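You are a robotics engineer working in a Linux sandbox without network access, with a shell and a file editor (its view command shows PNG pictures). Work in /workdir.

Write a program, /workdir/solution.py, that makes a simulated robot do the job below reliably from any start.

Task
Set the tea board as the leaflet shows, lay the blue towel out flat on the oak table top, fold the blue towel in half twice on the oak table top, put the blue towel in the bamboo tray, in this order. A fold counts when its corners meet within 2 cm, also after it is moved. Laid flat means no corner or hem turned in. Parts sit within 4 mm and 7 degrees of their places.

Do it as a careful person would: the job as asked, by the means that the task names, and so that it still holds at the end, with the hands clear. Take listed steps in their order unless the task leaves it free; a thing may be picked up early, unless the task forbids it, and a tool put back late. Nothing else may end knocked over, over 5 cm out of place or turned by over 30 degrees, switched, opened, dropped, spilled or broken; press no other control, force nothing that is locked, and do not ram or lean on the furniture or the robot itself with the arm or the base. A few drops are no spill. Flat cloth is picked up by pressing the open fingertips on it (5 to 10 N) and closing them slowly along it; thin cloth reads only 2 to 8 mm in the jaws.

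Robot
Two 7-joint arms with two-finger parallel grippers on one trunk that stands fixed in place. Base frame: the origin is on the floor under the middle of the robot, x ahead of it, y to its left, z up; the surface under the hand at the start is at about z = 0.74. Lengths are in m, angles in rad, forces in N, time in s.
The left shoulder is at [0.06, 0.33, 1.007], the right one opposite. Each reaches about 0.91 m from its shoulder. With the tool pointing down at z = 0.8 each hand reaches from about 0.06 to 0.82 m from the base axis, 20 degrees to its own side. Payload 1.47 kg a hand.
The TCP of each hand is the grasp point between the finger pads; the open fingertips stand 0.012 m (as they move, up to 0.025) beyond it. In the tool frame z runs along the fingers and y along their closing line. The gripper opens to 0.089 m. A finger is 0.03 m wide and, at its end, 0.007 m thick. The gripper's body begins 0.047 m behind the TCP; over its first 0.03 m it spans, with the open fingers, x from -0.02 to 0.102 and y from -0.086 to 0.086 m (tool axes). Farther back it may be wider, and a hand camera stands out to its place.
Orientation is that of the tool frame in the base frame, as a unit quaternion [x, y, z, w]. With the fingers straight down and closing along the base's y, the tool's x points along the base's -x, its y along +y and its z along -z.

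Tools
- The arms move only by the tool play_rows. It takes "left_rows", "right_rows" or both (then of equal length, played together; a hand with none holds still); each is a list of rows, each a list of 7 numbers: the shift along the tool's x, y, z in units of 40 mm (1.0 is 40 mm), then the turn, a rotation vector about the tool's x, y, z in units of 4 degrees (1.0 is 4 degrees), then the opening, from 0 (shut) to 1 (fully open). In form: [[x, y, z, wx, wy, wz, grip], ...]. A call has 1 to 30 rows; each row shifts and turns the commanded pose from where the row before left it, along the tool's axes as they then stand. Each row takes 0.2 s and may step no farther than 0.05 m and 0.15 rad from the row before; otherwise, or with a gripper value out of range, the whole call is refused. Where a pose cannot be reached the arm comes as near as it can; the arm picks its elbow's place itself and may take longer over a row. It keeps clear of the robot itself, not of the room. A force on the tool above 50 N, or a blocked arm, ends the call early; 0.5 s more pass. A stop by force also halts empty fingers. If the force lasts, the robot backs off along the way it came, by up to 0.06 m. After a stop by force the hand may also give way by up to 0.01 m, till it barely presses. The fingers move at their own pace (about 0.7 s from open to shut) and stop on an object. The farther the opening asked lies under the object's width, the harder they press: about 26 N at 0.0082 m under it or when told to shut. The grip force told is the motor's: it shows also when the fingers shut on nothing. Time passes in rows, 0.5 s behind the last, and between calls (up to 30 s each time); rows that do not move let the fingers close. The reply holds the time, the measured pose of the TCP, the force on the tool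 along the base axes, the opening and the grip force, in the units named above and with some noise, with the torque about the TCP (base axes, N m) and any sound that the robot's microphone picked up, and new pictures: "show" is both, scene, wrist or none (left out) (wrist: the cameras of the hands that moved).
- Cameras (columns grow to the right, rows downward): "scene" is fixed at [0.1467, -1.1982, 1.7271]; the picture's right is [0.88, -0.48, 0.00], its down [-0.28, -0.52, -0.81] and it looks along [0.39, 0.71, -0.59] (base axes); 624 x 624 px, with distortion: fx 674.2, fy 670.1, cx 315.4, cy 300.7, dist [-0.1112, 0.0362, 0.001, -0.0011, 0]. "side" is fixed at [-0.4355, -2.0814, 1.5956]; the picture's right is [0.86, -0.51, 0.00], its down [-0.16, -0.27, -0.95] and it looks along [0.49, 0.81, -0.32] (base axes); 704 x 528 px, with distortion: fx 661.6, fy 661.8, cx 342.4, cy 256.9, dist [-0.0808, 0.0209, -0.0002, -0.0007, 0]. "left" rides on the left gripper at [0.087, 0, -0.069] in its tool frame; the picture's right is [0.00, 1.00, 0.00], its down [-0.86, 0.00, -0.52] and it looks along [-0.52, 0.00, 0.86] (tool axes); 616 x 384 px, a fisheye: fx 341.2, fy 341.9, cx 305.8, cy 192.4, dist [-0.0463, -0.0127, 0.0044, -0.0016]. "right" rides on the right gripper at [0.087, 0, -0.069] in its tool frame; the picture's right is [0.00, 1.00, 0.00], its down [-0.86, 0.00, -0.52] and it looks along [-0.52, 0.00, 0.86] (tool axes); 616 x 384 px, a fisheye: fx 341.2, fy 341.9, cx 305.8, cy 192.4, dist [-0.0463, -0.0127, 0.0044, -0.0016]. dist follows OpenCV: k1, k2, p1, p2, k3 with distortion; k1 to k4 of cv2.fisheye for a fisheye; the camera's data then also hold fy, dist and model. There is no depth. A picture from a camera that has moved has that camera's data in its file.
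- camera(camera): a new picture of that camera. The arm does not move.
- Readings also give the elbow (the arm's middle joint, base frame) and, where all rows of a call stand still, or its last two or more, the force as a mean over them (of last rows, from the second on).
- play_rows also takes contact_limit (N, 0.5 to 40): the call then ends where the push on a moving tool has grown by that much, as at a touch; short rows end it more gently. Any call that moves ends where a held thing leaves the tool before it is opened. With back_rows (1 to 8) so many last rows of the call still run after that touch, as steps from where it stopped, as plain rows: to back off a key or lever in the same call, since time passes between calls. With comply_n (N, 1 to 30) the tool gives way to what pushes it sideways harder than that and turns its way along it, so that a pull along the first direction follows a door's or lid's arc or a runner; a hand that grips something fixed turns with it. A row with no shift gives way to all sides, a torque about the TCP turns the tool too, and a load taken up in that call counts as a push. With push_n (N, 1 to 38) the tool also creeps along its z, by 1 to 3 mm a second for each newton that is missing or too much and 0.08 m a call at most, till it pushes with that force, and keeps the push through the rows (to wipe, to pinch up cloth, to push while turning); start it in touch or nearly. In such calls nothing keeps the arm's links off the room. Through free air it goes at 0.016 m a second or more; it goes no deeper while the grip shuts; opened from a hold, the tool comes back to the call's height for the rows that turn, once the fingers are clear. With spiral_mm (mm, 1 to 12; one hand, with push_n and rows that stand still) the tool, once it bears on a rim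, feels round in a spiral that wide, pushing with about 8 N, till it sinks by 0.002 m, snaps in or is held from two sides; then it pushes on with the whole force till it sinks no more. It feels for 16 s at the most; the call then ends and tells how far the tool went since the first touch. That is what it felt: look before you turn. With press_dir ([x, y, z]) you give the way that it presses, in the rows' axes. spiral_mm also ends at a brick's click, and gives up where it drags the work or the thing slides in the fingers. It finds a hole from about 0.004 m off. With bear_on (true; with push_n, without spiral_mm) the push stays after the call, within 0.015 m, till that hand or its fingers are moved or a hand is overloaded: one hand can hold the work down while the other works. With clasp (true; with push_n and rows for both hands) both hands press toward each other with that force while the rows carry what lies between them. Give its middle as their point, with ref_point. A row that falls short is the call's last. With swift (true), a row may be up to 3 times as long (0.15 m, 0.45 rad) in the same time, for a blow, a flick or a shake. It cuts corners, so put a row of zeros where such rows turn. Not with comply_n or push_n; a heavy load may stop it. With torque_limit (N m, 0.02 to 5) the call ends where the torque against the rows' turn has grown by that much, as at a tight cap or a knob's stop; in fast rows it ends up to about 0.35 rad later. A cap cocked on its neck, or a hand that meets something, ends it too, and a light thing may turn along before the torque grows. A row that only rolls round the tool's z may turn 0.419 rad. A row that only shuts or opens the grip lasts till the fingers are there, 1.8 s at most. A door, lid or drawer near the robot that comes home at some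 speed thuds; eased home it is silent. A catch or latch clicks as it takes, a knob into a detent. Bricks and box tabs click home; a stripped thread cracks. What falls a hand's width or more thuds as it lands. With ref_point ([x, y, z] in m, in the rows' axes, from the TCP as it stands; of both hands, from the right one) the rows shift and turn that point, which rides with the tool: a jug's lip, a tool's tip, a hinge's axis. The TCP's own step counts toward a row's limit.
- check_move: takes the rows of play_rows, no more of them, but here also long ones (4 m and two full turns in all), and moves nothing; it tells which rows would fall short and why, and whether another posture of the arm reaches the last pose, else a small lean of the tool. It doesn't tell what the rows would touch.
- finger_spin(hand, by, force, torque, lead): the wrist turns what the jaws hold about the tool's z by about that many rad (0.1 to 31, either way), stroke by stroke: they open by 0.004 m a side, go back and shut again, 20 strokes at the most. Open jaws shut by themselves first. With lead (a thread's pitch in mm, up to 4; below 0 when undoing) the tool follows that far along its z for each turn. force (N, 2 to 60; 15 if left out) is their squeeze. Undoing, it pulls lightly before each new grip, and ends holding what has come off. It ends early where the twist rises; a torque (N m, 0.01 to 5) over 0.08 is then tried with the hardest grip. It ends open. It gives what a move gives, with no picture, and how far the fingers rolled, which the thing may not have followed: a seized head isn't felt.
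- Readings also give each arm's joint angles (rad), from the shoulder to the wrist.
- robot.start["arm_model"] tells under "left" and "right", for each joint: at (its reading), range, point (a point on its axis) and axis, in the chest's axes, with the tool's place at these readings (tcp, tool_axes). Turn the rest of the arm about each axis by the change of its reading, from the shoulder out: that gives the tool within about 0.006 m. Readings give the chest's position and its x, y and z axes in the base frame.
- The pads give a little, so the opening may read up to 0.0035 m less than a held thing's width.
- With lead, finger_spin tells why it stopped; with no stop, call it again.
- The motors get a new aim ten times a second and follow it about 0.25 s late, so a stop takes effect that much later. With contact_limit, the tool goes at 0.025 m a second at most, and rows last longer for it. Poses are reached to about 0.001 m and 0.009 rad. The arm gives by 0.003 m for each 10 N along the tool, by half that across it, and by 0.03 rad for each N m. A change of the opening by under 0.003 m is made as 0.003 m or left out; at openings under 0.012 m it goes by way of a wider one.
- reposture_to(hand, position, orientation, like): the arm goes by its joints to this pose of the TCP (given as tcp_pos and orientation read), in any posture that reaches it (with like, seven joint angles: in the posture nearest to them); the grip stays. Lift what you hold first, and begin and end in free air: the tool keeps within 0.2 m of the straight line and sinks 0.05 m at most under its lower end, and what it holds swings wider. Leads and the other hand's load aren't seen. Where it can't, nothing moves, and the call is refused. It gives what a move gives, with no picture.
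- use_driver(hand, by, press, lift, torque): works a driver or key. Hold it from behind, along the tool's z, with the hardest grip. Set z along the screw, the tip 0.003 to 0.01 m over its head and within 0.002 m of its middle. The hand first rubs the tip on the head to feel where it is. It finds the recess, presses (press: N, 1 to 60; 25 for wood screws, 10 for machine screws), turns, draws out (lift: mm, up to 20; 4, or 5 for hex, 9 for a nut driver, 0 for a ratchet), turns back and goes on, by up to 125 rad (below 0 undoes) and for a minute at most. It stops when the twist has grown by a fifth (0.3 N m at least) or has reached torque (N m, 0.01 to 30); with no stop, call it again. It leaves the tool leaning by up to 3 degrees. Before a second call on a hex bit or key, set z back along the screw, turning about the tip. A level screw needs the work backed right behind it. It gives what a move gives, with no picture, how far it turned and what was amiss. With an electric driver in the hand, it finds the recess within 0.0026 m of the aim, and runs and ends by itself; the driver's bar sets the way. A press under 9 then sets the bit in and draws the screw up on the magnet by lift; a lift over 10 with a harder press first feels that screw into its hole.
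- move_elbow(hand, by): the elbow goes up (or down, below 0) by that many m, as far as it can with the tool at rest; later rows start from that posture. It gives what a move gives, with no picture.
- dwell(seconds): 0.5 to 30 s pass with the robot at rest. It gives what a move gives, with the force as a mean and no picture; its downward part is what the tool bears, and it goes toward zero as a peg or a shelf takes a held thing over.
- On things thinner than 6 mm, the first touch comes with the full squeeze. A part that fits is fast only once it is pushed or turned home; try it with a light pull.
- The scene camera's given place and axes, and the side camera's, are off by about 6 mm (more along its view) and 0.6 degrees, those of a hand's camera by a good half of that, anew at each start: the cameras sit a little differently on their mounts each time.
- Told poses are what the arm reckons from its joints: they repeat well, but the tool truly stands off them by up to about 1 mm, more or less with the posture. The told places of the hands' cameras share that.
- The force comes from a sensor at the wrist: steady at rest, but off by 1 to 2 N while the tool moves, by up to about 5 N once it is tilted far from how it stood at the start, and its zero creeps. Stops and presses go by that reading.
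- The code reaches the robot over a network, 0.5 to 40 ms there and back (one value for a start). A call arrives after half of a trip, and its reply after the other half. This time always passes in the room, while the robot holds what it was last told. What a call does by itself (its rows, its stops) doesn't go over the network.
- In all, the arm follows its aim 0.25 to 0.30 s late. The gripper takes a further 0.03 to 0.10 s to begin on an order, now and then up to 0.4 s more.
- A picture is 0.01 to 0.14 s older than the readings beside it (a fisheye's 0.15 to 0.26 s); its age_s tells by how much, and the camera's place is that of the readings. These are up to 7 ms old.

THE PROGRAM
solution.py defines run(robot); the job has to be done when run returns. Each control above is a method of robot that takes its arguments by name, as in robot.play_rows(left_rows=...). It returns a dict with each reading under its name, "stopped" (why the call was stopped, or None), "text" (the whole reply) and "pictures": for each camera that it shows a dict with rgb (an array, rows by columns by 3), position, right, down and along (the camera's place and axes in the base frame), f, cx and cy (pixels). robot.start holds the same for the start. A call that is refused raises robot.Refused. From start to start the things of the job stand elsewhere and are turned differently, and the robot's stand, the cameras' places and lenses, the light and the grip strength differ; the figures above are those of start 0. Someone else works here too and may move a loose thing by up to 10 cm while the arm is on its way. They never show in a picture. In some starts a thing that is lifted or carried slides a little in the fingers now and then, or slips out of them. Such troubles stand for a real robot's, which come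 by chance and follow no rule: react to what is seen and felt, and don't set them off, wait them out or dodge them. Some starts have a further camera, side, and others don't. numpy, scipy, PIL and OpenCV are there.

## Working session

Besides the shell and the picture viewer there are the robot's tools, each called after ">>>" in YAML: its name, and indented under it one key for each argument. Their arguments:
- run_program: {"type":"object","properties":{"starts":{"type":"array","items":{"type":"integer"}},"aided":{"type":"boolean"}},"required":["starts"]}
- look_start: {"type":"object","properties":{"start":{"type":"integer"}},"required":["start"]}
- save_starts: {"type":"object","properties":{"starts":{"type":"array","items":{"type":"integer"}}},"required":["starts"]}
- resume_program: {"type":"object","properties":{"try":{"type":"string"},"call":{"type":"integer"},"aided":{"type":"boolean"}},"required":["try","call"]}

Start 0 reads:
time: 0.0
left_tcp_pos: [0.4426, 0.1357, 0.9906]
left_orientation: [-0.001, 1.0, 0.0, -0.001]
left_force: [0.0, 0.0, 0.0]
left_moment: [0.0, 0.0, 0.0]
left_opening: 0.0889
left_finger_force: 0.1
left_joint angles: [0.7, -0.152, -0.216, 2.133, -0.035, 1.159, -2.641]
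left_elbow: [0.0722, 0.3341, 1.3039]
right_tcp_pos: [0.4986, -0.2579, 0.9892]
right_orientation: [-0.001, 1.0, -0.001, -0.001]
right_force: [0.0, 0.0, 0.0]
right_moment: [0.0, 0.0, 0.0]
right_opening: 0.0889
right_finger_force: 0.1
right_joint angles: [1.393, -0.25, -1.14, 2.077, -0.246, 1.183, -2.782]
right_elbow: [0.0981, -0.389, 1.2962]
chest position: [0.0001, 0.0001, 1.007]
chest axes: [[1.0, 0.0004, 0.0], [-0.0004, 1.0, 0.0], [0.0, 0.0, 1.0]]
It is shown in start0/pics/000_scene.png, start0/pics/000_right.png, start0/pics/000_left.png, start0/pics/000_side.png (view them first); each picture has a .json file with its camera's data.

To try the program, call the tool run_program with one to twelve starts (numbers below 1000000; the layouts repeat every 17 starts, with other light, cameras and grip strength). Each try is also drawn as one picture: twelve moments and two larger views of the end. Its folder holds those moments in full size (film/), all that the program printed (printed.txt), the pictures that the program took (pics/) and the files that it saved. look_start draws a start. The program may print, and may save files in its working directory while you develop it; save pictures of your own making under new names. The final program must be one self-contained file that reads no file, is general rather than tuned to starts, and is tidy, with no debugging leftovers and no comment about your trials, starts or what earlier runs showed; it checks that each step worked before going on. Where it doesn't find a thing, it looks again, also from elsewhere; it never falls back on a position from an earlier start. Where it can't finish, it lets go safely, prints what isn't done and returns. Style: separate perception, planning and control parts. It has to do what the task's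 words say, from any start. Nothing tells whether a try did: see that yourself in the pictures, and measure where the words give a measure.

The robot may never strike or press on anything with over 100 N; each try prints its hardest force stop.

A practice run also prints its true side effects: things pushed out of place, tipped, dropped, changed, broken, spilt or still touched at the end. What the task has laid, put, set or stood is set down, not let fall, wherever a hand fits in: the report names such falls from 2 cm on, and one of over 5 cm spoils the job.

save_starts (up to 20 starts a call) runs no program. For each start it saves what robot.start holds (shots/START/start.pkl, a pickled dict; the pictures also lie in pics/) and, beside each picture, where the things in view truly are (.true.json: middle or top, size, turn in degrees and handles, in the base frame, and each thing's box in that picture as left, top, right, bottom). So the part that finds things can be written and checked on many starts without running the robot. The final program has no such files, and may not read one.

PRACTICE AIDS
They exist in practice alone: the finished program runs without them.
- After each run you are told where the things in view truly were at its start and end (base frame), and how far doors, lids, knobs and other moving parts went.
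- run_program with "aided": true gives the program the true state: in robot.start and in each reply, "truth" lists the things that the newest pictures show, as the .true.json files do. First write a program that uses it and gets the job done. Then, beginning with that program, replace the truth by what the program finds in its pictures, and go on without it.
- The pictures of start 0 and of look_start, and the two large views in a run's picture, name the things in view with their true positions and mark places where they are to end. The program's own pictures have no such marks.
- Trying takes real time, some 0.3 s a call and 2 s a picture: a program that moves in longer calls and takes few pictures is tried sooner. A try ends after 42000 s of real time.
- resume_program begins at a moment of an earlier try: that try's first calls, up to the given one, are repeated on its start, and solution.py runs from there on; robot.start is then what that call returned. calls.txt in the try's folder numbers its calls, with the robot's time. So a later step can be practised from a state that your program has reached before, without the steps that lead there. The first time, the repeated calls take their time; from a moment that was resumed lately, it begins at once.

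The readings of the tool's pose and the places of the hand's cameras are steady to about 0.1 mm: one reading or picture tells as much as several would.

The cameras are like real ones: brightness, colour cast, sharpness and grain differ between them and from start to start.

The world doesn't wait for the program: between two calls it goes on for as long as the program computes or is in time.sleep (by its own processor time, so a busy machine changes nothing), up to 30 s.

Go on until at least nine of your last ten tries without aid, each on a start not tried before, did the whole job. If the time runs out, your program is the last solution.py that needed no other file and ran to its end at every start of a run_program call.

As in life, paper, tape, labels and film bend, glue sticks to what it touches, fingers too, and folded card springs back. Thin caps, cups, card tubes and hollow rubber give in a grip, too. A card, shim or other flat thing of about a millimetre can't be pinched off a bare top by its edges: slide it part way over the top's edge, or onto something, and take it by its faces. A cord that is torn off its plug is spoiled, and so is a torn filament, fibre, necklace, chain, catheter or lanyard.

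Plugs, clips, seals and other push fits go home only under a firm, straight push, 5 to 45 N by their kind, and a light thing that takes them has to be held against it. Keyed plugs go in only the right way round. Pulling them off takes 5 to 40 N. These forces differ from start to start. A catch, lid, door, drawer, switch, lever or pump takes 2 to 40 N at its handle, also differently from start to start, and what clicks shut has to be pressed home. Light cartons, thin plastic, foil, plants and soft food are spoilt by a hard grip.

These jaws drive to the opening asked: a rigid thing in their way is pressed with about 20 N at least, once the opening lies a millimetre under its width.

```bash
cd /workdir; ls -laR . | head -50; for f in start0/pics/*.json; do echo $f; cat $f; echo; done; nproc; free -g; python3 -c "import cv2, scipy, numpy, sys; print(cv2.__version__, scipy.__version__, numpy.__version__, sys.version)"; pip list 2>/dev/null
```

```text
.:
total 16
drwxr-xr-x  4 agent agent 4096 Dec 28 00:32 .
drwxr-xr-x 22 root  root  4096 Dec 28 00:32 ..
drwxr-xr-x  2 agent agent 4096 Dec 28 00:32 pics
drwxr-xr-x  3 agent agent 4096 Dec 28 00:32 start0

./pics:
total 8
drwxr-xr-x 2 agent agent 4096 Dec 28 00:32 .
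drwxr-xr-x 4 agent agent 4096 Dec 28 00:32 ..

./start0:
total 12
drwxr-xr-x 3 agent agent 4096 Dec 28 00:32 .
drwxr-xr-x 4 agent agent 4096 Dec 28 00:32 ..
drwxr-xr-x 2 agent agent 4096 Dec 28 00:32 pics

./start0/pics:
total 1616
drwxr-xr-x 2 agent agent   4096 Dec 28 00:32 .
drwxr-xr-x 3 agent agent   4096 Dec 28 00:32 ..
-rw-r--r-- 1 agent agent    271 Jan  1  1970 000_left.json
-rw-r--r-- 1 agent agent 308340 Jan  1  1970 000_left.png
-rw-r--r-- 1 agent agent    276 Jan  1  1970 000_right.json
-rw-r--r-- 1 agent agent 307345 Jan  1  1970 000_right.png
-rw-r--r-- 1 agent agent    276 Jan  1  1970 000_scene.json
-rw-r--r-- 1 agent agent 498980 Jan  1  1970 000_scene.png
-rw-r--r-- 1 agent agent    280 Jan  1  1970 000_side.json
-rw-r--r-- 1 agent agent 506872 Jan  1  1970 000_side.png
start0/pics/000_left.json
{"position": [0.3557, 0.1355, 1.0593], "right": [-0.0027, 1.0, 0.0006], "down": [0.8573, 0.002, 0.5148], "along": [0.5148, 0.002, -0.8573], "f": 341.2, "cx": 305.8, "cy": 192.4, "fy": 341.9, "dist": [-0.0463, -0.0127, 0.0044, -0.0016], "model": "fisheye", "age_s": 0.225}
start0/pics/000_right.json
{"position": [0.4126, -0.2596, 1.0588], "right": [-0.0016, 1.0, -0.0015], "down": [0.8571, 0.0021, 0.5151], "along": [0.5151, -0.0004, -0.8571], "f": 341.2, "cx": 305.8, "cy": 192.4, "fy": 341.9, "dist": [-0.0463, -0.0127, 0.0044, -0.0016], "model": "fisheye", "age_s": 0.231}
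start0/pics/000_scene.json
{"position": [0.1467, -1.1982, 1.7271], "right": [0.8772, -0.4801, 0.0], "down": [-0.2835, -0.5179, -0.8071], "along": [0.3875, 0.708, -0.5904], "f": 674.2, "cx": 315.4, "cy": 300.7, "fy": 670.1, "dist": [-0.1112, 0.0362, 0.001, -0.0011, 0], "model": "radial", "age_s": 0.091}
start0/pics/000_side.json
{"position": [-0.4355, -2.0814, 1.5956], "right": [0.8576, -0.5144, 0.0], "down": [-0.1632, -0.2722, -0.9483], "along": [0.4878, 0.8132, -0.3173], "f": 661.6, "cx": 342.4, "cy": 256.9, "fy": 661.8, "dist": [-0.0808, 0.0209, -0.0002, -0.0007, 0], "model": "radial", "age_s": 0.055}
2
               total        used        free      shared  buff/cache   available
Mem:               3           0           3           0           0           3
Swap:              0           0           0
4.12.0 1.16.1 2.3.5 3.13.15 (main, Aug  5 2026, 12:25:43) [GCC 15.3.0]
```

View /workdir/start0/pics/000_scene.png

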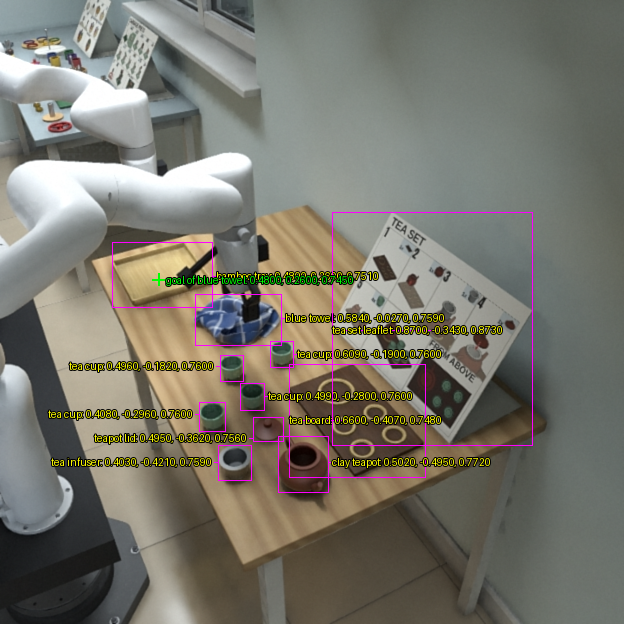

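View /workdir/start0/pics/000_right.png

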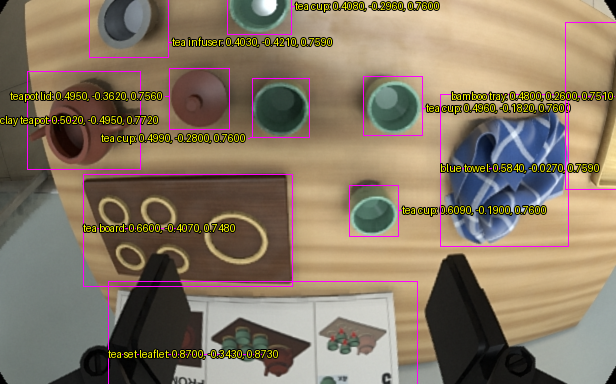

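View /workdir/start0/pics/000_left.png

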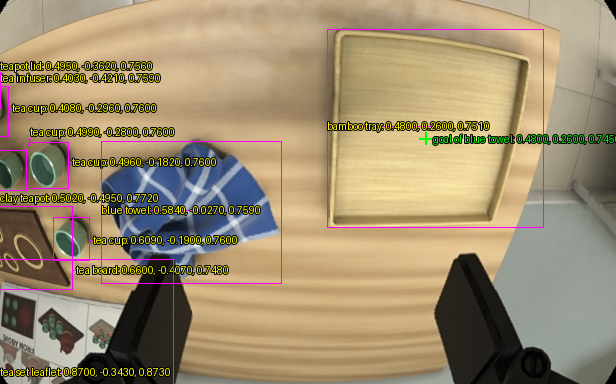

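View /workdir/start0/pics/000_side.png

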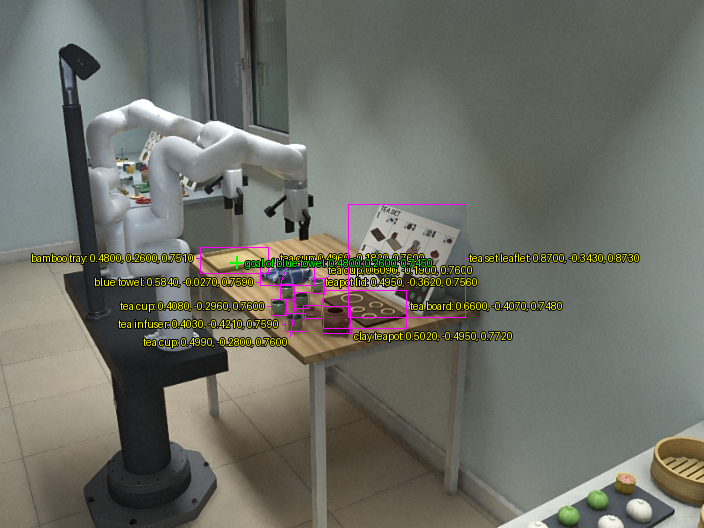

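>>> save_starts:
  starts: [0,1,2,3,4,5,6,7,8,9,10,11,12,13,14,15,16]

```text
shots/0: start.pkl, pics/000_scene.true.json, pics/000_right.true.json, pics/000_left.true.json, pics/000_side.true.json
shots/1: start.pkl, pics/000_scene.true.json, pics/000_right.true.json, pics/000_left.true.json, pics/000_side.true.json
shots/2: start.pkl, pics/000_scene.true.json, pics/000_right.true.json, pics/000_left.true.json, pics/000_side.true.json
shots/3: start.pkl, pics/000_scene.true.json, pics/000_right.true.json, pics/000_left.true.json, pics/000_side.true.json
shots/4: start.pkl, pics/000_scene.true.json, pics/000_right.true.json, pics/000_left.true.json, pics/000_side.true.json
shots/5: start.pkl, pics/000_scene.true.json, pics/000_right.true.json, pics/000_left.true.json, pics/000_side.true.json
shots/6: start.pkl, pics/000_scene.true.json, pics/000_right.true.json, pics/000_left.true.json, pics/000_side.true.json
shots/7: start.pkl, pics/000_scene.true.json, pics/000_right.true.json, pics/000_left.true.json, pics/000_side.true.json
shots/8: start.pkl, pics/000_scene.true.json, pics/000_right.true.json, pics/000_left.true.json, pics/000_side.true.json
shots/9: start.pkl, pics/000_scene.true.json, pics/000_right.true.json, pics/000_left.true.json, pics/000_side.true.json
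shots/10: start.pkl, pics/000_scene.true.json, pics/000_right.true.json, pics/000_left.true.json, pics/000_side.true.json
shots/11: start.pkl, pics/000_scene.true.json, pics/000_right.true.json, pics/000_left.true.json, pics/000_side.true.json
shots/12: start.pkl, pics/000_scene.true.json, pics/000_right.true.json, pics/000_left.true.json, pics/000_side.true.json
shots/13: start.pkl, pics/000_scene.true.json, pics/000_right.true.json, pics/000_left.true.json, pics/000_side.true.json
shots/14: start.pkl, pics/000_scene.true.json, pics/000_right.true.json, pics/000_left.true.json, pics/000_side.true.json
shots/15: start.pkl, pics/000_scene.true.json, pics/000_right.true.json, pics/000_left.true.json, pics/000_side.true.json
shots/16: start.pkl, pics/000_scene.true.json, pics/000_right.true.json, pics/000_left.true.json, pics/000_side.true.json
```

```bash
cd /workdir; ls shots/0 shots/0/pics; cat shots/0/pics/000_scene.true.json; echo; python3 -c "
import pickle
d=pickle.load(open('shots/0/start.pkl','rb'))
for k,v in d.items():
    if k=='pictures':
        for c,p in v.items(): print(c,{a:(b if a!='rgb' else b.shape) for a,b in p.items()})
    else: print(k,repr(v))
"
```

```text
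shots/0:
pics
start.pkl

shots/0/pics:
000_left.json
000_left.png
000_left.true.json
000_right.json
000_right.png
000_right.true.json
000_scene.json
000_scene.png
000_scene.true.json
000_side.json
000_side.png
000_side.true.json
{"time_s": 0.0, "things": [{"name": "tea board", "centre": [0.66, -0.407, 0.748], "size": [0.26, 0.156, 0.017], "yaw": -89.0, "tilt": 0, "foot_top_z": [0.74, 0.757], "box": [289, 364, 425, 477]}, {"name": "clay teapot", "centre": [0.502, -0.495, 0.772], "size": [0.086, 0.142, 0.064], "yaw": 179.0, "tilt": 0, "foot_top_z": [0.74, 0.804], "box": [278, 436, 328, 492]}, {"name": "tea infuser", "centre": [0.403, -0.421, 0.759], "size": [0.059, 0.059, 0.038], "yaw": -100.0, "tilt": 0, "foot_top_z": [0.74, 0.778], "box": [218, 445, 251, 480]}, {"name": "teapot lid", "centre": [0.495, -0.362, 0.756], "size": [0.058, 0.058, 0.032], "yaw": -91.0, "tilt": 0, "foot_top_z": [0.74, 0.772], "box": [253, 417, 283, 441]}, {"name": "tea cup", "centre": [0.496, -0.182, 0.76], "size": [0.048, 0.048, 0.041], "yaw": 107.0, "tilt": 0, "foot_top_z": [0.74, 0.781], "box": [220, 355, 243, 381]}, {"name": "tea cup", "centre": [0.408, -0.296, 0.76], "size": [0.048, 0.048, 0.041], "yaw": 3.0, "tilt": 0, "foot_top_z": [0.74, 0.781], "box": [199, 402, 225, 431]}, {"name": "tea cup", "centre": [0.609, -0.19, 0.76], "size": [0.048, 0.048, 0.041], "yaw": 135.0, "tilt": 0, "foot_top_z": [0.74, 0.781], "box": [270, 341, 293, 367]}, {"name": "tea cup", "centre": [0.499, -0.28, 0.76], "size": [0.048, 0.048, 0.041], "yaw": -60.0, "tilt": 0, "foot_top_z": [0.74, 0.781], "box": [240, 383, 264, 410]}, {"name": "blue towel", "centre": [0.584, -0.027, 0.759], "corners": [[0.489, 0.03, 0.752], [0.52, -0.092, 0.778], [0.669, -0.056, 0.745], [0.605, 0.104, 0.741]], "top_z": 0.8, "own_corners":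 [[0.627, 0.016, 0.748], [0.61, -0.097, 0.741], [0.575, -0.031, 0.787], [0.605, 0.104, 0.741]], "lies_open": 0.29, "box": [195, 294, 281, 345]}, {"name": "oak table top", "top": [0.665, -0.09, 0.74], "size": [1.01, 0.64], "yaw": -90.0}, {"name": "cloth tray", "top": [0.48, 0.26, 0.745], "size": [0.195, 0.195], "yaw": -90.0}, {"name": "bamboo tray", "centre": [0.48, 0.26, 0.751], "size": [0.205, 0.205, 0.022], "yaw": -90.0, "tilt": 0, "foot_top_z": [0.74, 0.762], "box": [112, 242, 212, 307]}, {"name": "tea set leaflet", "centre": [0.87, -0.343, 0.873], "size": [0.42, 0.193, 0.265], "yaw": -87.0, "tilt": 0, "foot_top_z": [0.74, 1.005], "box": [332, 212, 532, 445]}]}
stopped None
text 'time: 0.0\nleft_tcp_pos: [0.4426, 0.1357, 0.9906]\nleft_orientation: [-0.001, 1.0, 0.0, -0.001]\nleft_force: [0.0, 0.0, 0.0]\nleft_moment: [0.0, 0.0, 0.0]\nleft_opening: 0.0889\nleft_finger_force: 0.1\nleft_joint angles: [0.7, -0.152, -0.216, 2.133, -0.035, 1.159, -2.641]\nleft_elbow: [0.0722, 0.3341, 1.3039]\nright_tcp_pos: [0.4986, -0.2579, 0.9892]\nright_orientation: [-0.001, 1.0, -0.001, -0.001]\nright_force: [0.0, 0.0, 0.0]\nright_moment: [0.0, 0.0, 0.0]\nright_opening: 0.0889\nright_finger_force: 0.1\nright_joint angles: [1.393, -0.25, -1.14, 2.077, -0.246, 1.183, -2.782]\nright_elbow: [0.0981, -0.389, 1.2962]\nchest position: [0.0001, 0.0001, 1.007]\nchest axes: [[1.0, 0.0004, 0.0], [-0.0004, 1.0, 0.0], [0.0, 0.0, 1.0]]'
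time 0.0
left_tcp_pos [0.4426, 0.1357, 0.9906]
left_orientation [-0.001, 1.0, 0.0, -0.001]
left_force [0.0, 0.0, 0.0]
left_moment [0.0, 0.0, 0.0]
left_opening 0.0889
left_finger_force 0.1
left_joint angles [0.7, -0.152, -0.216, 2.133, -0.035, 1.159, -2.641]
left_elbow [0.0722, 0.3341, 1.3039]
right_tcp_pos [0.4986, -0.2579, 0.9892]
right_orientation [-0.001, 1.0, -0.001, -0.001]
right_force [0.0, 0.0, 0.0]
right_moment [0.0, 0.0, 0.0]
right_opening 0.0889
right_finger_force 0.1
right_joint angles [1.393, -0.25, -1.14, 2.077, -0.246, 1.183, -2.782]
right_elbow [0.0981, -0.389, 1.2962]
chest position [0.0001, 0.0001, 1.007]
chest axes [[1.0, 0.0004, 0.0], [-0.0004, 1.0, 0.0], [0.0, 0.0, 1.0]]
scene {'position': array([ 0.1467, -1.1982,  1.7271]), 'right': array([ 0.8772, -0.4801,  0.    ]), 'down': array([-0.2835, -0.5179, -0.8071]), 'along': array([ 0.3875,  0.708 , -0.5904]), 'f': 674.2, 'cx': 315.4, 'cy': 300.7, 'fy': 670.1, 'dist': array([-0.1112,  0.0362,  0.001 , -0.0011,  0.    ]), 'model': 'radial', 'age_s': 0.091, 'rgb': (624, 624, 3)}
right {'position': array([ 0.4126, -0.2596,  1.0588]), 'right': array([-0.0016,  1.    , -0.0015]), 'down': array([0.8571, 0.0021, 0.5151]), 'along': array([ 5.151e-01, -4.000e-04, -8.571e-01]), 'f': 341.2, 'cx': 305.8, 'cy': 192.4, 'fy': 341.9, 'dist': array([-0.0463, -0.0127,  0.0044, -0.0016]), 'model': 'fisheye', 'age_s': 0.231, 'rgb': (384, 616, 3)}
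left {'position': array([0.3557, 0.1355, 1.0593]), 'right': array([-2.7e-03,  1.0e+00,  6.0e-04]), 'down': array([0.8573, 0.002 , 0.5148]), 'along': array([ 0.5148,  0.002 , -0.8573]), 'f': 341.2, 'cx': 305.8, 'cy': 192.4, 'fy': 341.9, 'dist': array([-0.0463, -0.0127,  0.0044, -0.0016]), 'model': 'fisheye', 'age_s': 0.225, 'rgb': (384, 616, 3)}
side {'position': array([-0.4355, -2.0814,  1.5956]), 'right': array([ 0.8576, -0.5144,  0.    ]), 'down': array([-0.1632, -0.2722, -0.9483]), 'along': array([ 0.4878,  0.8132, -0.3173]), 'f': 661.6, 'cx': 342.4, 'cy': 256.9, 'fy': 661.8, 'dist': array([-0.0808,  0.0209, -0.0002, -0.0007,  0.    ]), 'model': 'radial', 'age_s': 0.055, 'rgb': (528, 704, 3)}
arm_model {'left': {'at': [0.69918, -0.15115, -0.21625, 2.13227, -0.03491, 1.15907, -2.64051], 'range': [[-3.05433, 3.05433], [-2.02458, 2.05949], [-3.05433, 3.05433], [-0.05236, 3.15905], [-3.05433, 3.05433], [-1.65806, 3.10669], [-3.05433, 3.05433]], 'point': [[0.06, 0.33, 0.0], [0.06, 0.33, 0.0], [0.0262, 0.3584, 0.2897], [0.0723, 0.3344, 0.2974], [0.3762, 0.1717, 0.2307], [0.3762, 0.1717, 0.2307], [0.4428, 0.1353, 0.1335]], 'axis': [[0.0, 0.0, -1.0], [0.6436, 0.7654, 0.0], [0.1152, -0.0969, -0.9886], [0.4662, 0.8841, -0.0323], [-0.8038, 0.4386, 0.4018], [0.4789, 0.8779, -0.0003], [0.0018, -0.0006, 1.0]], 'slides': [False, False, False, False, False, False, False], 'tcp': [0.4425, 0.1354, -0.0163], 'tool_axes': [[-1.0, -0.0016, 0.0018], [-0.0016, 1.0, 0.0006], [-0.0018, 0.0006, -1.0]]}, 'right': {'at': [1.3926, -0.25011, -1.139, 2.07677, -0.24627, 1.18368, -2.78153], 'range': [[-3.05433, 3.05433], [-2.02458, 2.05949], [-3.05433, 3.05433], [-0.05236, 3.15905], [-3.05433, 3.05433], [-1.65806, 3.10669], [-3.05433, 3.05433]], 'point': [[0.06, -0.33, 0.0], [0.06, -0.33, 0.0], [0.0471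, -0.4014, 0.2839], [0.0978, -0.3889, 0.2893], [0.4277, -0.2847, 0.2291], [0.4277, -0.2847, 0.2291], [0.4987, -0.2579, 0.132]], 'axis': [[0.0, 0.0, 1.0], [-0.9842, 0.1772, 0.0], [-0.0439, -0.2437, 0.9689], [-0.256, 0.9402, 0.2248], [0.866, 0.3264, -0.3789], [-0.353, 0.9356, -0.0008], [-0.0012, -0.0013, -1.0]], 'slides': [False, False, False, False, False, False, False], 'tcp': [0.4985, -0.2581, -0.0178], 'tool_axes': [[-1.0, -0.0007, 0.0012], [-0.0007, 1.0, -0.0013], [-0.0012, -0.0013, -1.0]]}}
```

```bash
cd /workdir; python3 -c "
import json,glob
for s in range(17):
    print('==',s)
    d=json.load(open(f'shots/{s}/pics/000_scene.true.json'))
    for t in d['things']:
        print('  ',t['name'],t.get('centre',t.get('top')),t.get('size'),t.get('yaw'),t.get('lies_open',''), t.get('own_corners',''))
"
python3 -c "
import cv2,numpy as np
ims=[cv2.imread(f'shots/{s}/pics/000_scene.png') for s in range(17)]
print([i.shape for i in ims])
ims=[cv2.resize(i,(624,624)) for i in ims]
for k in range(3):
    sub=ims[k*6:k*6+6]
    while len(sub)<6: sub.append(np.zeros_like(ims[0]))
    cv2.imwrite(f'/tmp/m{k}.png',np.vstack([np.hstack(sub[:3]),np.hstack(sub[3:])]))
"
```

```text
== 0
   tea board [0.66, -0.407, 0.748] [0.26, 0.156, 0.017] -89.0  
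   clay teapot [0.502, -0.495, 0.772] [0.086, 0.142, 0.064] 179.0  
   tea infuser [0.403, -0.421, 0.759] [0.059, 0.059, 0.038] -100.0  
   teapot lid [0.495, -0.362, 0.756] [0.058, 0.058, 0.032] -91.0  
   tea cup [0.496, -0.182, 0.76] [0.048, 0.048, 0.041] 107.0  
   tea cup [0.408, -0.296, 0.76] [0.048, 0.048, 0.041] 3.0  
   tea cup [0.609, -0.19, 0.76] [0.048, 0.048, 0.041] 135.0  
   tea cup [0.499, -0.28, 0.76] [0.048, 0.048, 0.041] -60.0  
   blue towel [0.584, -0.027, 0.759] None None 0.29 [[0.627, 0.016, 0.748], [0.61, -0.097, 0.741], [0.575, -0.031, 0.787], [0.605, 0.104, 0.741]]
   oak table top [0.665, -0.09, 0.74] [1.01, 0.64] -90.0  
   cloth tray [0.48, 0.26, 0.745] [0.195, 0.195] -90.0  
   bamboo tray [0.48, 0.26, 0.751] [0.205, 0.205, 0.022] -90.0  
   tea set leaflet [0.87, -0.343, 0.873] [0.42, 0.193, 0.265] -87.0  
== 1
   tea board [0.586, -0.259, 0.748] [0.26, 0.156, 0.017] -88.0  
   clay teapot [0.46, -0.466, 0.772] [0.086, 0.142, 0.064] 97.0  
   tea infuser [0.346, -0.331, 0.759] [0.059, 0.059, 0.038] -95.0  
   teapot lid [0.444, -0.339, 0.756] [0.058, 0.058, 0.032] -156.0  
   tea cup [0.362, -0.011, 0.76] [0.048, 0.048, 0.041] 138.0  
   tea cup [0.393, -0.112, 0.76] [0.048, 0.048, 0.041] -116.0  
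   tea cup [0.362, -0.211, 0.76] [0.048, 0.048, 0.041] 48.0  
   tea cup [0.447, -0.191, 0.76] [0.048, 0.048, 0.041] -73.0  
   blue towel [0.537, 0.049, 0.759] None None 0.26 [[0.562, 0.103, 0.744], [0.569, -0.014, 0.741], [0.537, 0.038, 0.794], [0.508, 0.179, 0.741]]
   oak table top [0.615, -0.04, 0.74] [1.01, 0.64] -90.0  
   cloth tray [0.43, 0.31, 0.745] [0.195, 0.195] -90.0  
   bamboo tray [0.43, 0.31, 0.751] [0.205, 0.205, 0.022] -90.0  
   tea set leaflet [0.819, -0.229, 0.873] [0.42, 0.193, 0.265] -91.0  
== 2
   tea board [0.482, -0.299, 0.748] [0.26, 0.156, 0.017] -89.0  
   clay teapot [0.297, -0.469, 0.772] [0.086, 0.142, 0.064] -54.0  
   tea infuser [0.273, -0.253, 0.759] [0.059, 0.059, 0.038] -122.0  
   teapot lid [0.305, -0.344, 0.756] [0.058, 0.058, 0.032] -88.0  
   tea cup [0.198, -0.107, 0.76] [0.048, 0.048, 0.041] -62.0  
   tea cup [0.443, -0.119, 0.76] [0.048, 0.048, 0.041] 63.0  
   tea cup [0.278, -0.062, 0.76] [0.048, 0.048, 0.041] 103.0  
   tea cup [0.342, -0.154, 0.76] [0.048, 0.048, 0.041] -90.0  
   blue towel [0.38, 0.051, 0.759] None None 0.29 [[0.415, 0.106, 0.749], [0.419, -0.016, 0.741], [0.364, -0.002, 0.757], [0.368, 0.187, 0.741]]
   oak table top [0.515, -0.04, 0.74] [1.01, 0.64] -90.0  
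   cloth tray [0.33, 0.31, 0.745] [0.195, 0.195] -90.0  
   bamboo tray [0.33, 0.31, 0.751] [0.205, 0.205, 0.022] -90.0  
   tea set leaflet [0.707, -0.315, 0.873] [0.42, 0.193, 0.265] -94.0  
== 3
   tea board [0.496, -0.085, 0.748] [0.26, 0.156, 0.017] -96.0  
   clay teapot [0.285, -0.304, 0.772] [0.086, 0.142, 0.064] 166.0  
   tea infuser [0.239, -0.102, 0.759] [0.059, 0.059, 0.038] -87.0  
   teapot lid [0.353, -0.17, 0.756] [0.058, 0.058, 0.032] -90.0  
   tea cup [0.267, 0.137, 0.76] [0.048, 0.048, 0.041] 170.0  
   tea cup [0.346, 0.078, 0.76] [0.048, 0.048, 0.041] -9.0  
   tea cup [0.355, -0.008, 0.76] [0.048, 0.048, 0.041] -114.0  
   tea cup [0.318, -0.087, 0.76] [0.048, 0.048, 0.041] 75.0  
   blue towel [0.343, 0.173, 0.758] None None 0.24 [[0.382, 0.219, 0.743], [0.368, 0.099, 0.741], [0.351, 0.193, 0.782], [0.334, 0.307, 0.741]]
   oak table top [0.515, 0.11, 0.74] [1.01, 0.64] -90.0  
   cloth tray [0.33, 0.46, 0.745] [0.195, 0.195] -90.0  
   tea set leaflet [0.703, -0.134, 0.873] [0.42, 0.193, 0.265] -90.0  
   bamboo tray [0.33, 0.46, 0.751] [0.205, 0.205, 0.022] -90.0  
== 4
   tea board [0.55, -0.218, 0.748] [0.26, 0.156, 0.017] -85.0  
   clay teapot [0.38, -0.404, 0.772] [0.086, 0.142, 0.064] -16.0  
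   tea infuser [0.306, -0.269, 0.759] [0.059, 0.059, 0.038] -91.0  
   teapot lid [0.391, -0.273, 0.756] [0.058, 0.058, 0.032] -101.0  
   tea cup [0.283, -0.054, 0.76] [0.048, 0.048, 0.041] -82.0  
   tea cup [0.386, -0.04, 0.76] [0.048, 0.048, 0.041] 117.0  
   tea cup [0.307, -0.181, 0.76] [0.048, 0.048, 0.041] -143.0  
   tea cup [0.391, -0.184, 0.76] [0.048, 0.048, 0.041] -125.0  
   blue towel [0.441, 0.11, 0.759] None None 0.26 [[0.48, 0.161, 0.741], [0.463, 0.041, 0.741], [0.437, 0.128, 0.787], [0.421, 0.226, 0.741]]
   oak table top [0.565, 0.01, 0.74] [1.01, 0.64] -90.0  
   cloth tray [0.38, 0.36, 0.745] [0.195, 0.195] -90.0  
   bamboo tray [0.38, 0.36, 0.751] [0.205, 0.205, 0.022] -90.0  
   tea set leaflet [0.776, -0.229, 0.873] [0.42, 0.193, 0.265] -88.0  
== 5
   tea board [0.508, -0.208, 0.748] [0.26, 0.156, 0.017] -89.0  
   clay teapot [0.331, -0.415, 0.772] [0.086, 0.142, 0.064] -112.0  
   tea infuser [0.248, -0.252, 0.759] [0.059, 0.059, 0.038] -52.0  
   teapot lid [0.305, -0.147, 0.756] [0.058, 0.058, 0.032] 81.0  
   tea cup [0.213, -0.045, 0.76] [0.048, 0.048, 0.041] 28.0  
   tea cup [0.328, -0.036, 0.76] [0.048, 0.048, 0.041] -83.0  
   tea cup [0.35, -0.261, 0.76] [0.048, 0.048, 0.041] -89.0  
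   tea cup [0.427, -0.02, 0.76] [0.048, 0.048, 0.041] -134.0  
   blue towel [0.429, 0.145, 0.757] None None 0.34 [[0.466, 0.195, 0.745], [0.459, 0.072, 0.741], [0.281, 0.133, 0.741], [0.445, 0.275, 0.741]]
   oak table top [0.515, 0.06, 0.74] [1.01, 0.64] -90.0  
   cloth tray [0.33, 0.41, 0.745] [0.195, 0.195] -90.0  
   tea set leaflet [0.714, -0.14, 0.873] [0.42, 0.193, 0.265] -89.0  
   bamboo tray [0.33, 0.41, 0.751] [0.205, 0.205, 0.022] -90.0  
== 6
   tea board [0.535, -0.269, 0.748] [0.26, 0.156, 0.017] 91.0  
   clay teapot [0.315, -0.418, 0.772] [0.086, 0.142, 0.064] -168.0  
   tea infuser [0.376, -0.283, 0.759] [0.059, 0.059, 0.038] 47.0  
   teapot lid [0.391, -0.182, 0.756] [0.058, 0.058, 0.032] -98.0  
   tea cup [0.277, -0.049, 0.76] [0.048, 0.048, 0.041] -72.0  
   tea cup [0.38, -0.037, 0.76] [0.048, 0.048, 0.041] -3.0  
   tea cup [0.302, -0.176, 0.76] [0.048, 0.048, 0.041] 57.0  
   tea cup [0.517, -0.053, 0.76] [0.048, 0.048, 0.041] 80.0  
   blue towel [0.374, 0.089, 0.758] None None 0.24 [[0.405, 0.137, 0.741], [0.406, 0.011, 0.741], [0.419, 0.077, 0.781], [0.359, 0.21, 0.741]]
   oak table top [0.565, 0.01, 0.74] [1.01, 0.64] -90.0  
   cloth tray [0.38, 0.36, 0.745] [0.195, 0.195] -90.0  
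   bamboo tray [0.38, 0.36, 0.751] [0.205, 0.205, 0.022] -90.0  
   tea set leaflet [0.766, -0.218, 0.873] [0.42, 0.193, 0.265] -88.0  
== 7
   tea board [0.548, -0.185, 0.748] [0.26, 0.156, 0.017] 84.0  
   clay teapot [0.433, -0.428, 0.772] [0.086, 0.142, 0.064] -95.0  
   tea infuser [0.282, -0.295, 0.759] [0.059, 0.059, 0.038] -90.0  
   teapot lid [0.404, -0.273, 0.756] [0.058, 0.058, 0.032] -83.0  
   tea cup [0.297, -0.121, 0.76] [0.048, 0.048, 0.041] 78.0  
   tea cup [0.393, -0.167, 0.76] [0.048, 0.048, 0.041] -152.0  
   tea cup [0.397, -0.062, 0.76] [0.048, 0.048, 0.041] 172.0  
   tea cup [0.299, -0.034, 0.76] [0.048, 0.048, 0.041] -117.0  
   blue towel [0.482, 0.111, 0.76] None None 0.24 [[0.505, 0.163, 0.748], [0.51, 0.045, 0.741], [0.487, 0.119, 0.788], [0.483, 0.234, 0.741]]
   oak table top [0.565, 0.01, 0.74] [1.01, 0.64] -90.0  
   cloth tray [0.38, 0.36, 0.745] [0.195, 0.195] -90.0  
   bamboo tray [0.38, 0.36, 0.751] [0.205, 0.205, 0.022] -90.0  
   tea set leaflet [0.766, -0.234, 0.873] [0.42, 0.193, 0.265] -90.0  
== 8
   tea board [0.548, -0.4, 0.748] [0.26, 0.156, 0.017] 90.0  
   clay teapot [0.337, -0.476, 0.772] [0.086, 0.142, 0.064] -87.0  
   tea infuser [0.294, -0.276, 0.759] [0.059, 0.059, 0.038] -92.0  
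   teapot lid [0.437, -0.595, 0.756] [0.058, 0.058, 0.032] 72.0  
   tea cup [0.452, -0.138, 0.76] [0.048, 0.048, 0.041] -83.0  
   tea cup [0.377, -0.126, 0.76] [0.048, 0.048, 0.041] -66.0  
   tea cup [0.299, -0.184, 0.76] [0.048, 0.048, 0.041] 99.0  
   tea cup [0.402, -0.312, 0.76] [0.048, 0.048, 0.041] 42.0  
   blue towel [0.433, 0.002, 0.76] None None 0.24 [[0.466, 0.054, 0.746], [0.467, -0.063, 0.741], [0.454, -0.002, 0.799], [0.426, 0.123, 0.742]]
   oak table top [0.565, -0.09, 0.74] [1.01, 0.64] -90.0  
   cloth tray [0.38, 0.26, 0.745] [0.195, 0.195] -90.0  
   bamboo tray [0.38, 0.26, 0.751] [0.205, 0.205, 0.022] -90.0  
   tea set leaflet [0.748, -0.289, 0.873] [0.42, 0.193, 0.265] -91.0  
== 9
   tea board [0.527, -0.21, 0.748] [0.26, 0.156, 0.017] 91.0  
   clay teapot [0.302, -0.382, 0.772] [0.086, 0.142, 0.064] -122.0  
   tea infuser [0.276, -0.227, 0.759] [0.059, 0.059, 0.038] -69.0  
   teapot lid [0.371, -0.246, 0.756] [0.058, 0.058, 0.032] 93.0  
   tea cup [0.48, 0.006, 0.76] [0.048, 0.048, 0.041] 49.0  
   tea cup [0.397, -0.083, 0.76] [0.048, 0.048, 0.041] -171.0  
   tea cup [0.316, 0.069, 0.76] [0.048, 0.048, 0.041] -101.0  
   tea cup [0.318, -0.096, 0.76] [0.048, 0.048, 0.041] 136.0  
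   blue towel [0.421, 0.157, 0.758] None None 0.28 [[0.467, 0.205, 0.741], [0.452, 0.084, 0.741], [0.404, 0.15, 0.781], [0.41, 0.29, 0.741]]
   oak table top [0.565, 0.06, 0.74] [1.01, 0.64] -90.0  
   cloth tray [0.38, 0.41, 0.745] [0.195, 0.195] -90.0  
   bamboo tray [0.38, 0.41, 0.751] [0.205, 0.205, 0.022] -90.0  
   tea set leaflet [0.743, -0.18, 0.873] [0.42, 0.193, 0.265] -93.0  
== 10
   tea board [0.555, -0.304, 0.748] [0.26, 0.156, 0.017] -86.0  
   clay teapot [0.37, -0.434, 0.772] [0.086, 0.142, 0.064] 88.0  
   tea infuser [0.328, -0.306, 0.759] [0.059, 0.059, 0.038] -113.0  
   teapot lid [0.319, 0.04, 0.756] [0.058, 0.058, 0.032] 77.0  
   tea cup [0.302, -0.123, 0.76] [0.048, 0.048, 0.041] -64.0  
   tea cup [0.528, -0.071, 0.76] [0.048, 0.048, 0.041] 135.0  
   tea cup [0.282, -0.202, 0.76] [0.048, 0.048, 0.041] -83.0  
   tea cup [0.388, -0.216, 0.76] [0.048, 0.048, 0.041] -105.0  
   blue towel [0.456, 0.087, 0.758] None None 0.34 [[0.495, 0.136, 0.748], [0.493, 0.02, 0.741], [0.335, 0.015, 0.751], [0.443, 0.21, 0.741]]
   oak table top [0.565, 0.01, 0.74] [1.01, 0.64] -90.0  
   cloth tray [0.38, 0.36, 0.745] [0.195, 0.195] -90.0  
   bamboo tray [0.38, 0.36, 0.751] [0.205, 0.205, 0.022] -90.0  
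   tea set leaflet [0.765, -0.234, 0.873] [0.42, 0.193, 0.265] -92.0  
== 11
   tea board [0.5, -0.287, 0.748] [0.26, 0.156, 0.017] 97.0  
   clay teapot [0.281, -0.516, 0.772] [0.086, 0.142, 0.064] 70.0  
   tea infuser [0.239, -0.334, 0.759] [0.059, 0.059, 0.038] 85.0  
   teapot lid [0.354, -0.351, 0.756] [0.058, 0.058, 0.032] -90.0  
   tea cup [0.261, -0.15, 0.76] [0.048, 0.048, 0.041] 12.0  
   tea cup [0.337, -0.133, 0.76] [0.048, 0.048, 0.041] -168.0  
   tea cup [0.262, -0.248, 0.76] [0.048, 0.048, 0.041] -119.0  
   tea cup [0.34, -0.213, 0.76] [0.048, 0.048, 0.041] -102.0  
   blue towel [0.436, 0.038, 0.759] None None 0.26 [[0.464, 0.083, 0.744], [0.454, -0.038, 0.741], [0.412, 0.01, 0.745], [0.437, 0.153, 0.741]]
   oak table top [0.515, -0.04, 0.74] [1.01, 0.64] -90.0  
   cloth tray [0.33, 0.31, 0.745] [0.195, 0.195] -90.0  
   bamboo tray [0.33, 0.31, 0.751] [0.205, 0.205, 0.022] -90.0  
   tea set leaflet [0.715, -0.278, 0.873] [0.42, 0.193, 0.265] -90.0  
== 12
   tea board [0.546, -0.232, 0.748] [0.26, 0.156, 0.017] -85.0  
   clay teapot [0.367, -0.371, 0.772] [0.086, 0.142, 0.064] -85.0  
   tea infuser [0.277, -0.264, 0.759] [0.059, 0.059, 0.038] -61.0  
   teapot lid [0.413, -0.258, 0.756] [0.058, 0.058, 0.032] -92.0  
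   tea cup [0.42, -0.047, 0.76] [0.048, 0.048, 0.041] -101.0  
   tea cup [0.341, -0.461, 0.76] [0.048, 0.048, 0.041] 178.0  
   tea cup [0.302, -0.091, 0.76] [0.048, 0.048, 0.041] -178.0  
   tea cup [0.392, -0.158, 0.76] [0.048, 0.048, 0.041] -36.0  
   blue towel [0.477, 0.09, 0.759] None None 0.27 [[0.501, 0.146, 0.742], [0.5, 0.023, 0.741], [0.484, 0.109, 0.789], [0.485, 0.216, 0.741]]
   oak table top [0.565, 0.01, 0.74] [1.01, 0.64] -90.0  
   cloth tray [0.38, 0.36, 0.745] [0.195, 0.195] -90.0  
   bamboo tray [0.38, 0.36, 0.751] [0.205, 0.205, 0.022] -90.0  
   tea set leaflet [0.764, -0.211, 0.873] [0.42, 0.193, 0.265] -94.0  
== 13
   tea board [0.636, -0.327, 0.748] [0.26, 0.156, 0.017] -90.0  
   clay teapot [0.44, -0.492, 0.772] [0.086, 0.142, 0.064] 136.0  
   tea infuser [0.401, -0.34, 0.759] [0.059, 0.059, 0.038] -84.0  
   teapot lid [0.501, -0.28, 0.756] [0.058, 0.058, 0.032] -84.0  
   tea cup [0.411, -0.169, 0.76] [0.048, 0.048, 0.041] 63.0  
   tea cup [0.561, -0.086, 0.76] [0.048, 0.048, 0.041] 121.0  
   tea cup [0.364, -0.246, 0.76] [0.048, 0.048, 0.041] -100.0  
   tea cup [0.489, -0.197, 0.76] [0.048, 0.048, 0.041] -83.0  
   blue towel [0.542, 0.053, 0.757] None None 0.31 [[0.578, 0.115, 0.745], [0.584, -0.014, 0.741], [0.414, -0.001, 0.741], [0.52, 0.179, 0.741]]
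   oak table top [0.665, -0.04, 0.74] [1.01, 0.64] -90.0  
   cloth tray [0.48, 0.31, 0.745] [0.195, 0.195] -90.0  
   bamboo tray [0.48, 0.31, 0.751] [0.205, 0.205, 0.022] -90.0  
== 14
   tea board [0.543, -0.286, 0.748] [0.26, 0.156, 0.017] -97.0  
   clay teapot [0.347, -0.382, 0.772] [0.086, 0.142, 0.064] -90.0  
   tea infuser [0.476, -0.091, 0.759] [0.059, 0.059, 0.038] 125.0  
   teapot lid [0.388, -0.274, 0.756] [0.058, 0.058, 0.032] -62.0  
   tea cup [0.343, -0.135, 0.76] [0.048, 0.048, 0.041] 107.0  
   tea cup [0.357, -0.026, 0.76] [0.048, 0.048, 0.041] 153.0  
   tea cup [0.3, -0.286, 0.76] [0.048, 0.048, 0.041] -10.0  
   tea cup [0.381, -0.467, 0.76] [0.048, 0.048, 0.041] 6.0  
   blue towel [0.49, 0.079, 0.757] None None 0.31 [[0.514, 0.137, 0.749], [0.532, 0.014, 0.741], [0.373, 0.009, 0.741], [0.468, 0.205, 0.741]]
   oak table top [0.565, 0.01, 0.74] [1.01, 0.64] -90.0  
   cloth tray [0.38, 0.36, 0.745] [0.195, 0.195] -90.0  
   bamboo tray [0.38, 0.36, 0.751] [0.205, 0.205, 0.022] -90.0  
   tea set leaflet [0.762, -0.204, 0.873] [0.42, 0.193, 0.265] -88.0  
== 15
   tea board [0.592, -0.279, 0.748] [0.26, 0.156, 0.017] -88.0  
   clay teapot [0.395, -0.436, 0.772] [0.086, 0.142, 0.064] 129.0  
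   tea infuser [0.325, -0.276, 0.759] [0.059, 0.059, 0.038] 35.0  
   teapot lid [0.358, -0.023, 0.756] [0.058, 0.058, 0.032] 6.0  
   tea cup [0.341, -0.115, 0.76] [0.048, 0.048, 0.041] -56.0  
   tea cup [0.59, -0.079, 0.76] [0.048, 0.048, 0.041] 81.0  
   tea cup [0.413, -0.254, 0.76] [0.048, 0.048, 0.041] -78.0  
   tea cup [0.45, -0.08, 0.76] [0.048, 0.048, 0.041] 1.0  
   blue towel [0.551, 0.09, 0.758] None None 0.27 [[0.573, 0.152, 0.746], [0.592, 0.028, 0.741], [0.542, 0.055, 0.744], [0.515, 0.208, 0.741]]
   oak table top [0.615, 0.01, 0.74] [1.01, 0.64] -90.0  
   cloth tray [0.43, 0.36, 0.745] [0.195, 0.195] -90.0  
   bamboo tray [0.43, 0.36, 0.751] [0.205, 0.205, 0.022] -90.0  
   tea set leaflet [0.827, -0.268, 0.873] [0.42, 0.193, 0.265] -90.0  
== 16
   tea board [0.601, -0.299, 0.748] [0.26, 0.156, 0.017] -91.0  
   clay teapot [0.429, -0.442, 0.772] [0.086, 0.142, 0.064] -179.0  
   tea infuser [0.359, -0.297, 0.759] [0.059, 0.059, 0.038] -109.0  
   teapot lid [0.455, -0.211, 0.756] [0.058, 0.058, 0.032] 17.0  
   tea cup [0.366, -0.148, 0.76] [0.048, 0.048, 0.041] -59.0  
   tea cup [0.488, -0.098, 0.76] [0.048, 0.048, 0.041] -105.0  
   tea cup [0.454, -0.314, 0.76] [0.048, 0.048, 0.041] -105.0  
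   tea cup [0.351, 0.048, 0.76] [0.048, 0.048, 0.041] -32.0  
   blue towel [0.533, 0.026, 0.759] None None 0.24 [[0.552, 0.078, 0.741], [0.563, -0.041, 0.741], [0.552, -0.003, 0.798], [0.514, 0.154, 0.741]]
   oak table top [0.615, -0.04, 0.74] [1.01, 0.64] -90.0  
   cloth tray [0.43, 0.31, 0.745] [0.195, 0.195] -90.0  
   bamboo tray [0.43, 0.31, 0.751] [0.205, 0.205, 0.022] -90.0  
[(624, 624, 3), (624, 624, 3), (624, 624, 3), (624, 624, 3), (624, 624, 3), (624, 624, 3), (624, 624, 3), (624, 624, 3), (624, 624, 3), (624, 624, 3), (624, 624, 3), (624, 624, 3), (624, 624, 3), (624, 624, 3), (624, 624, 3), (624, 624, 3), (624, 624, 3)]
```

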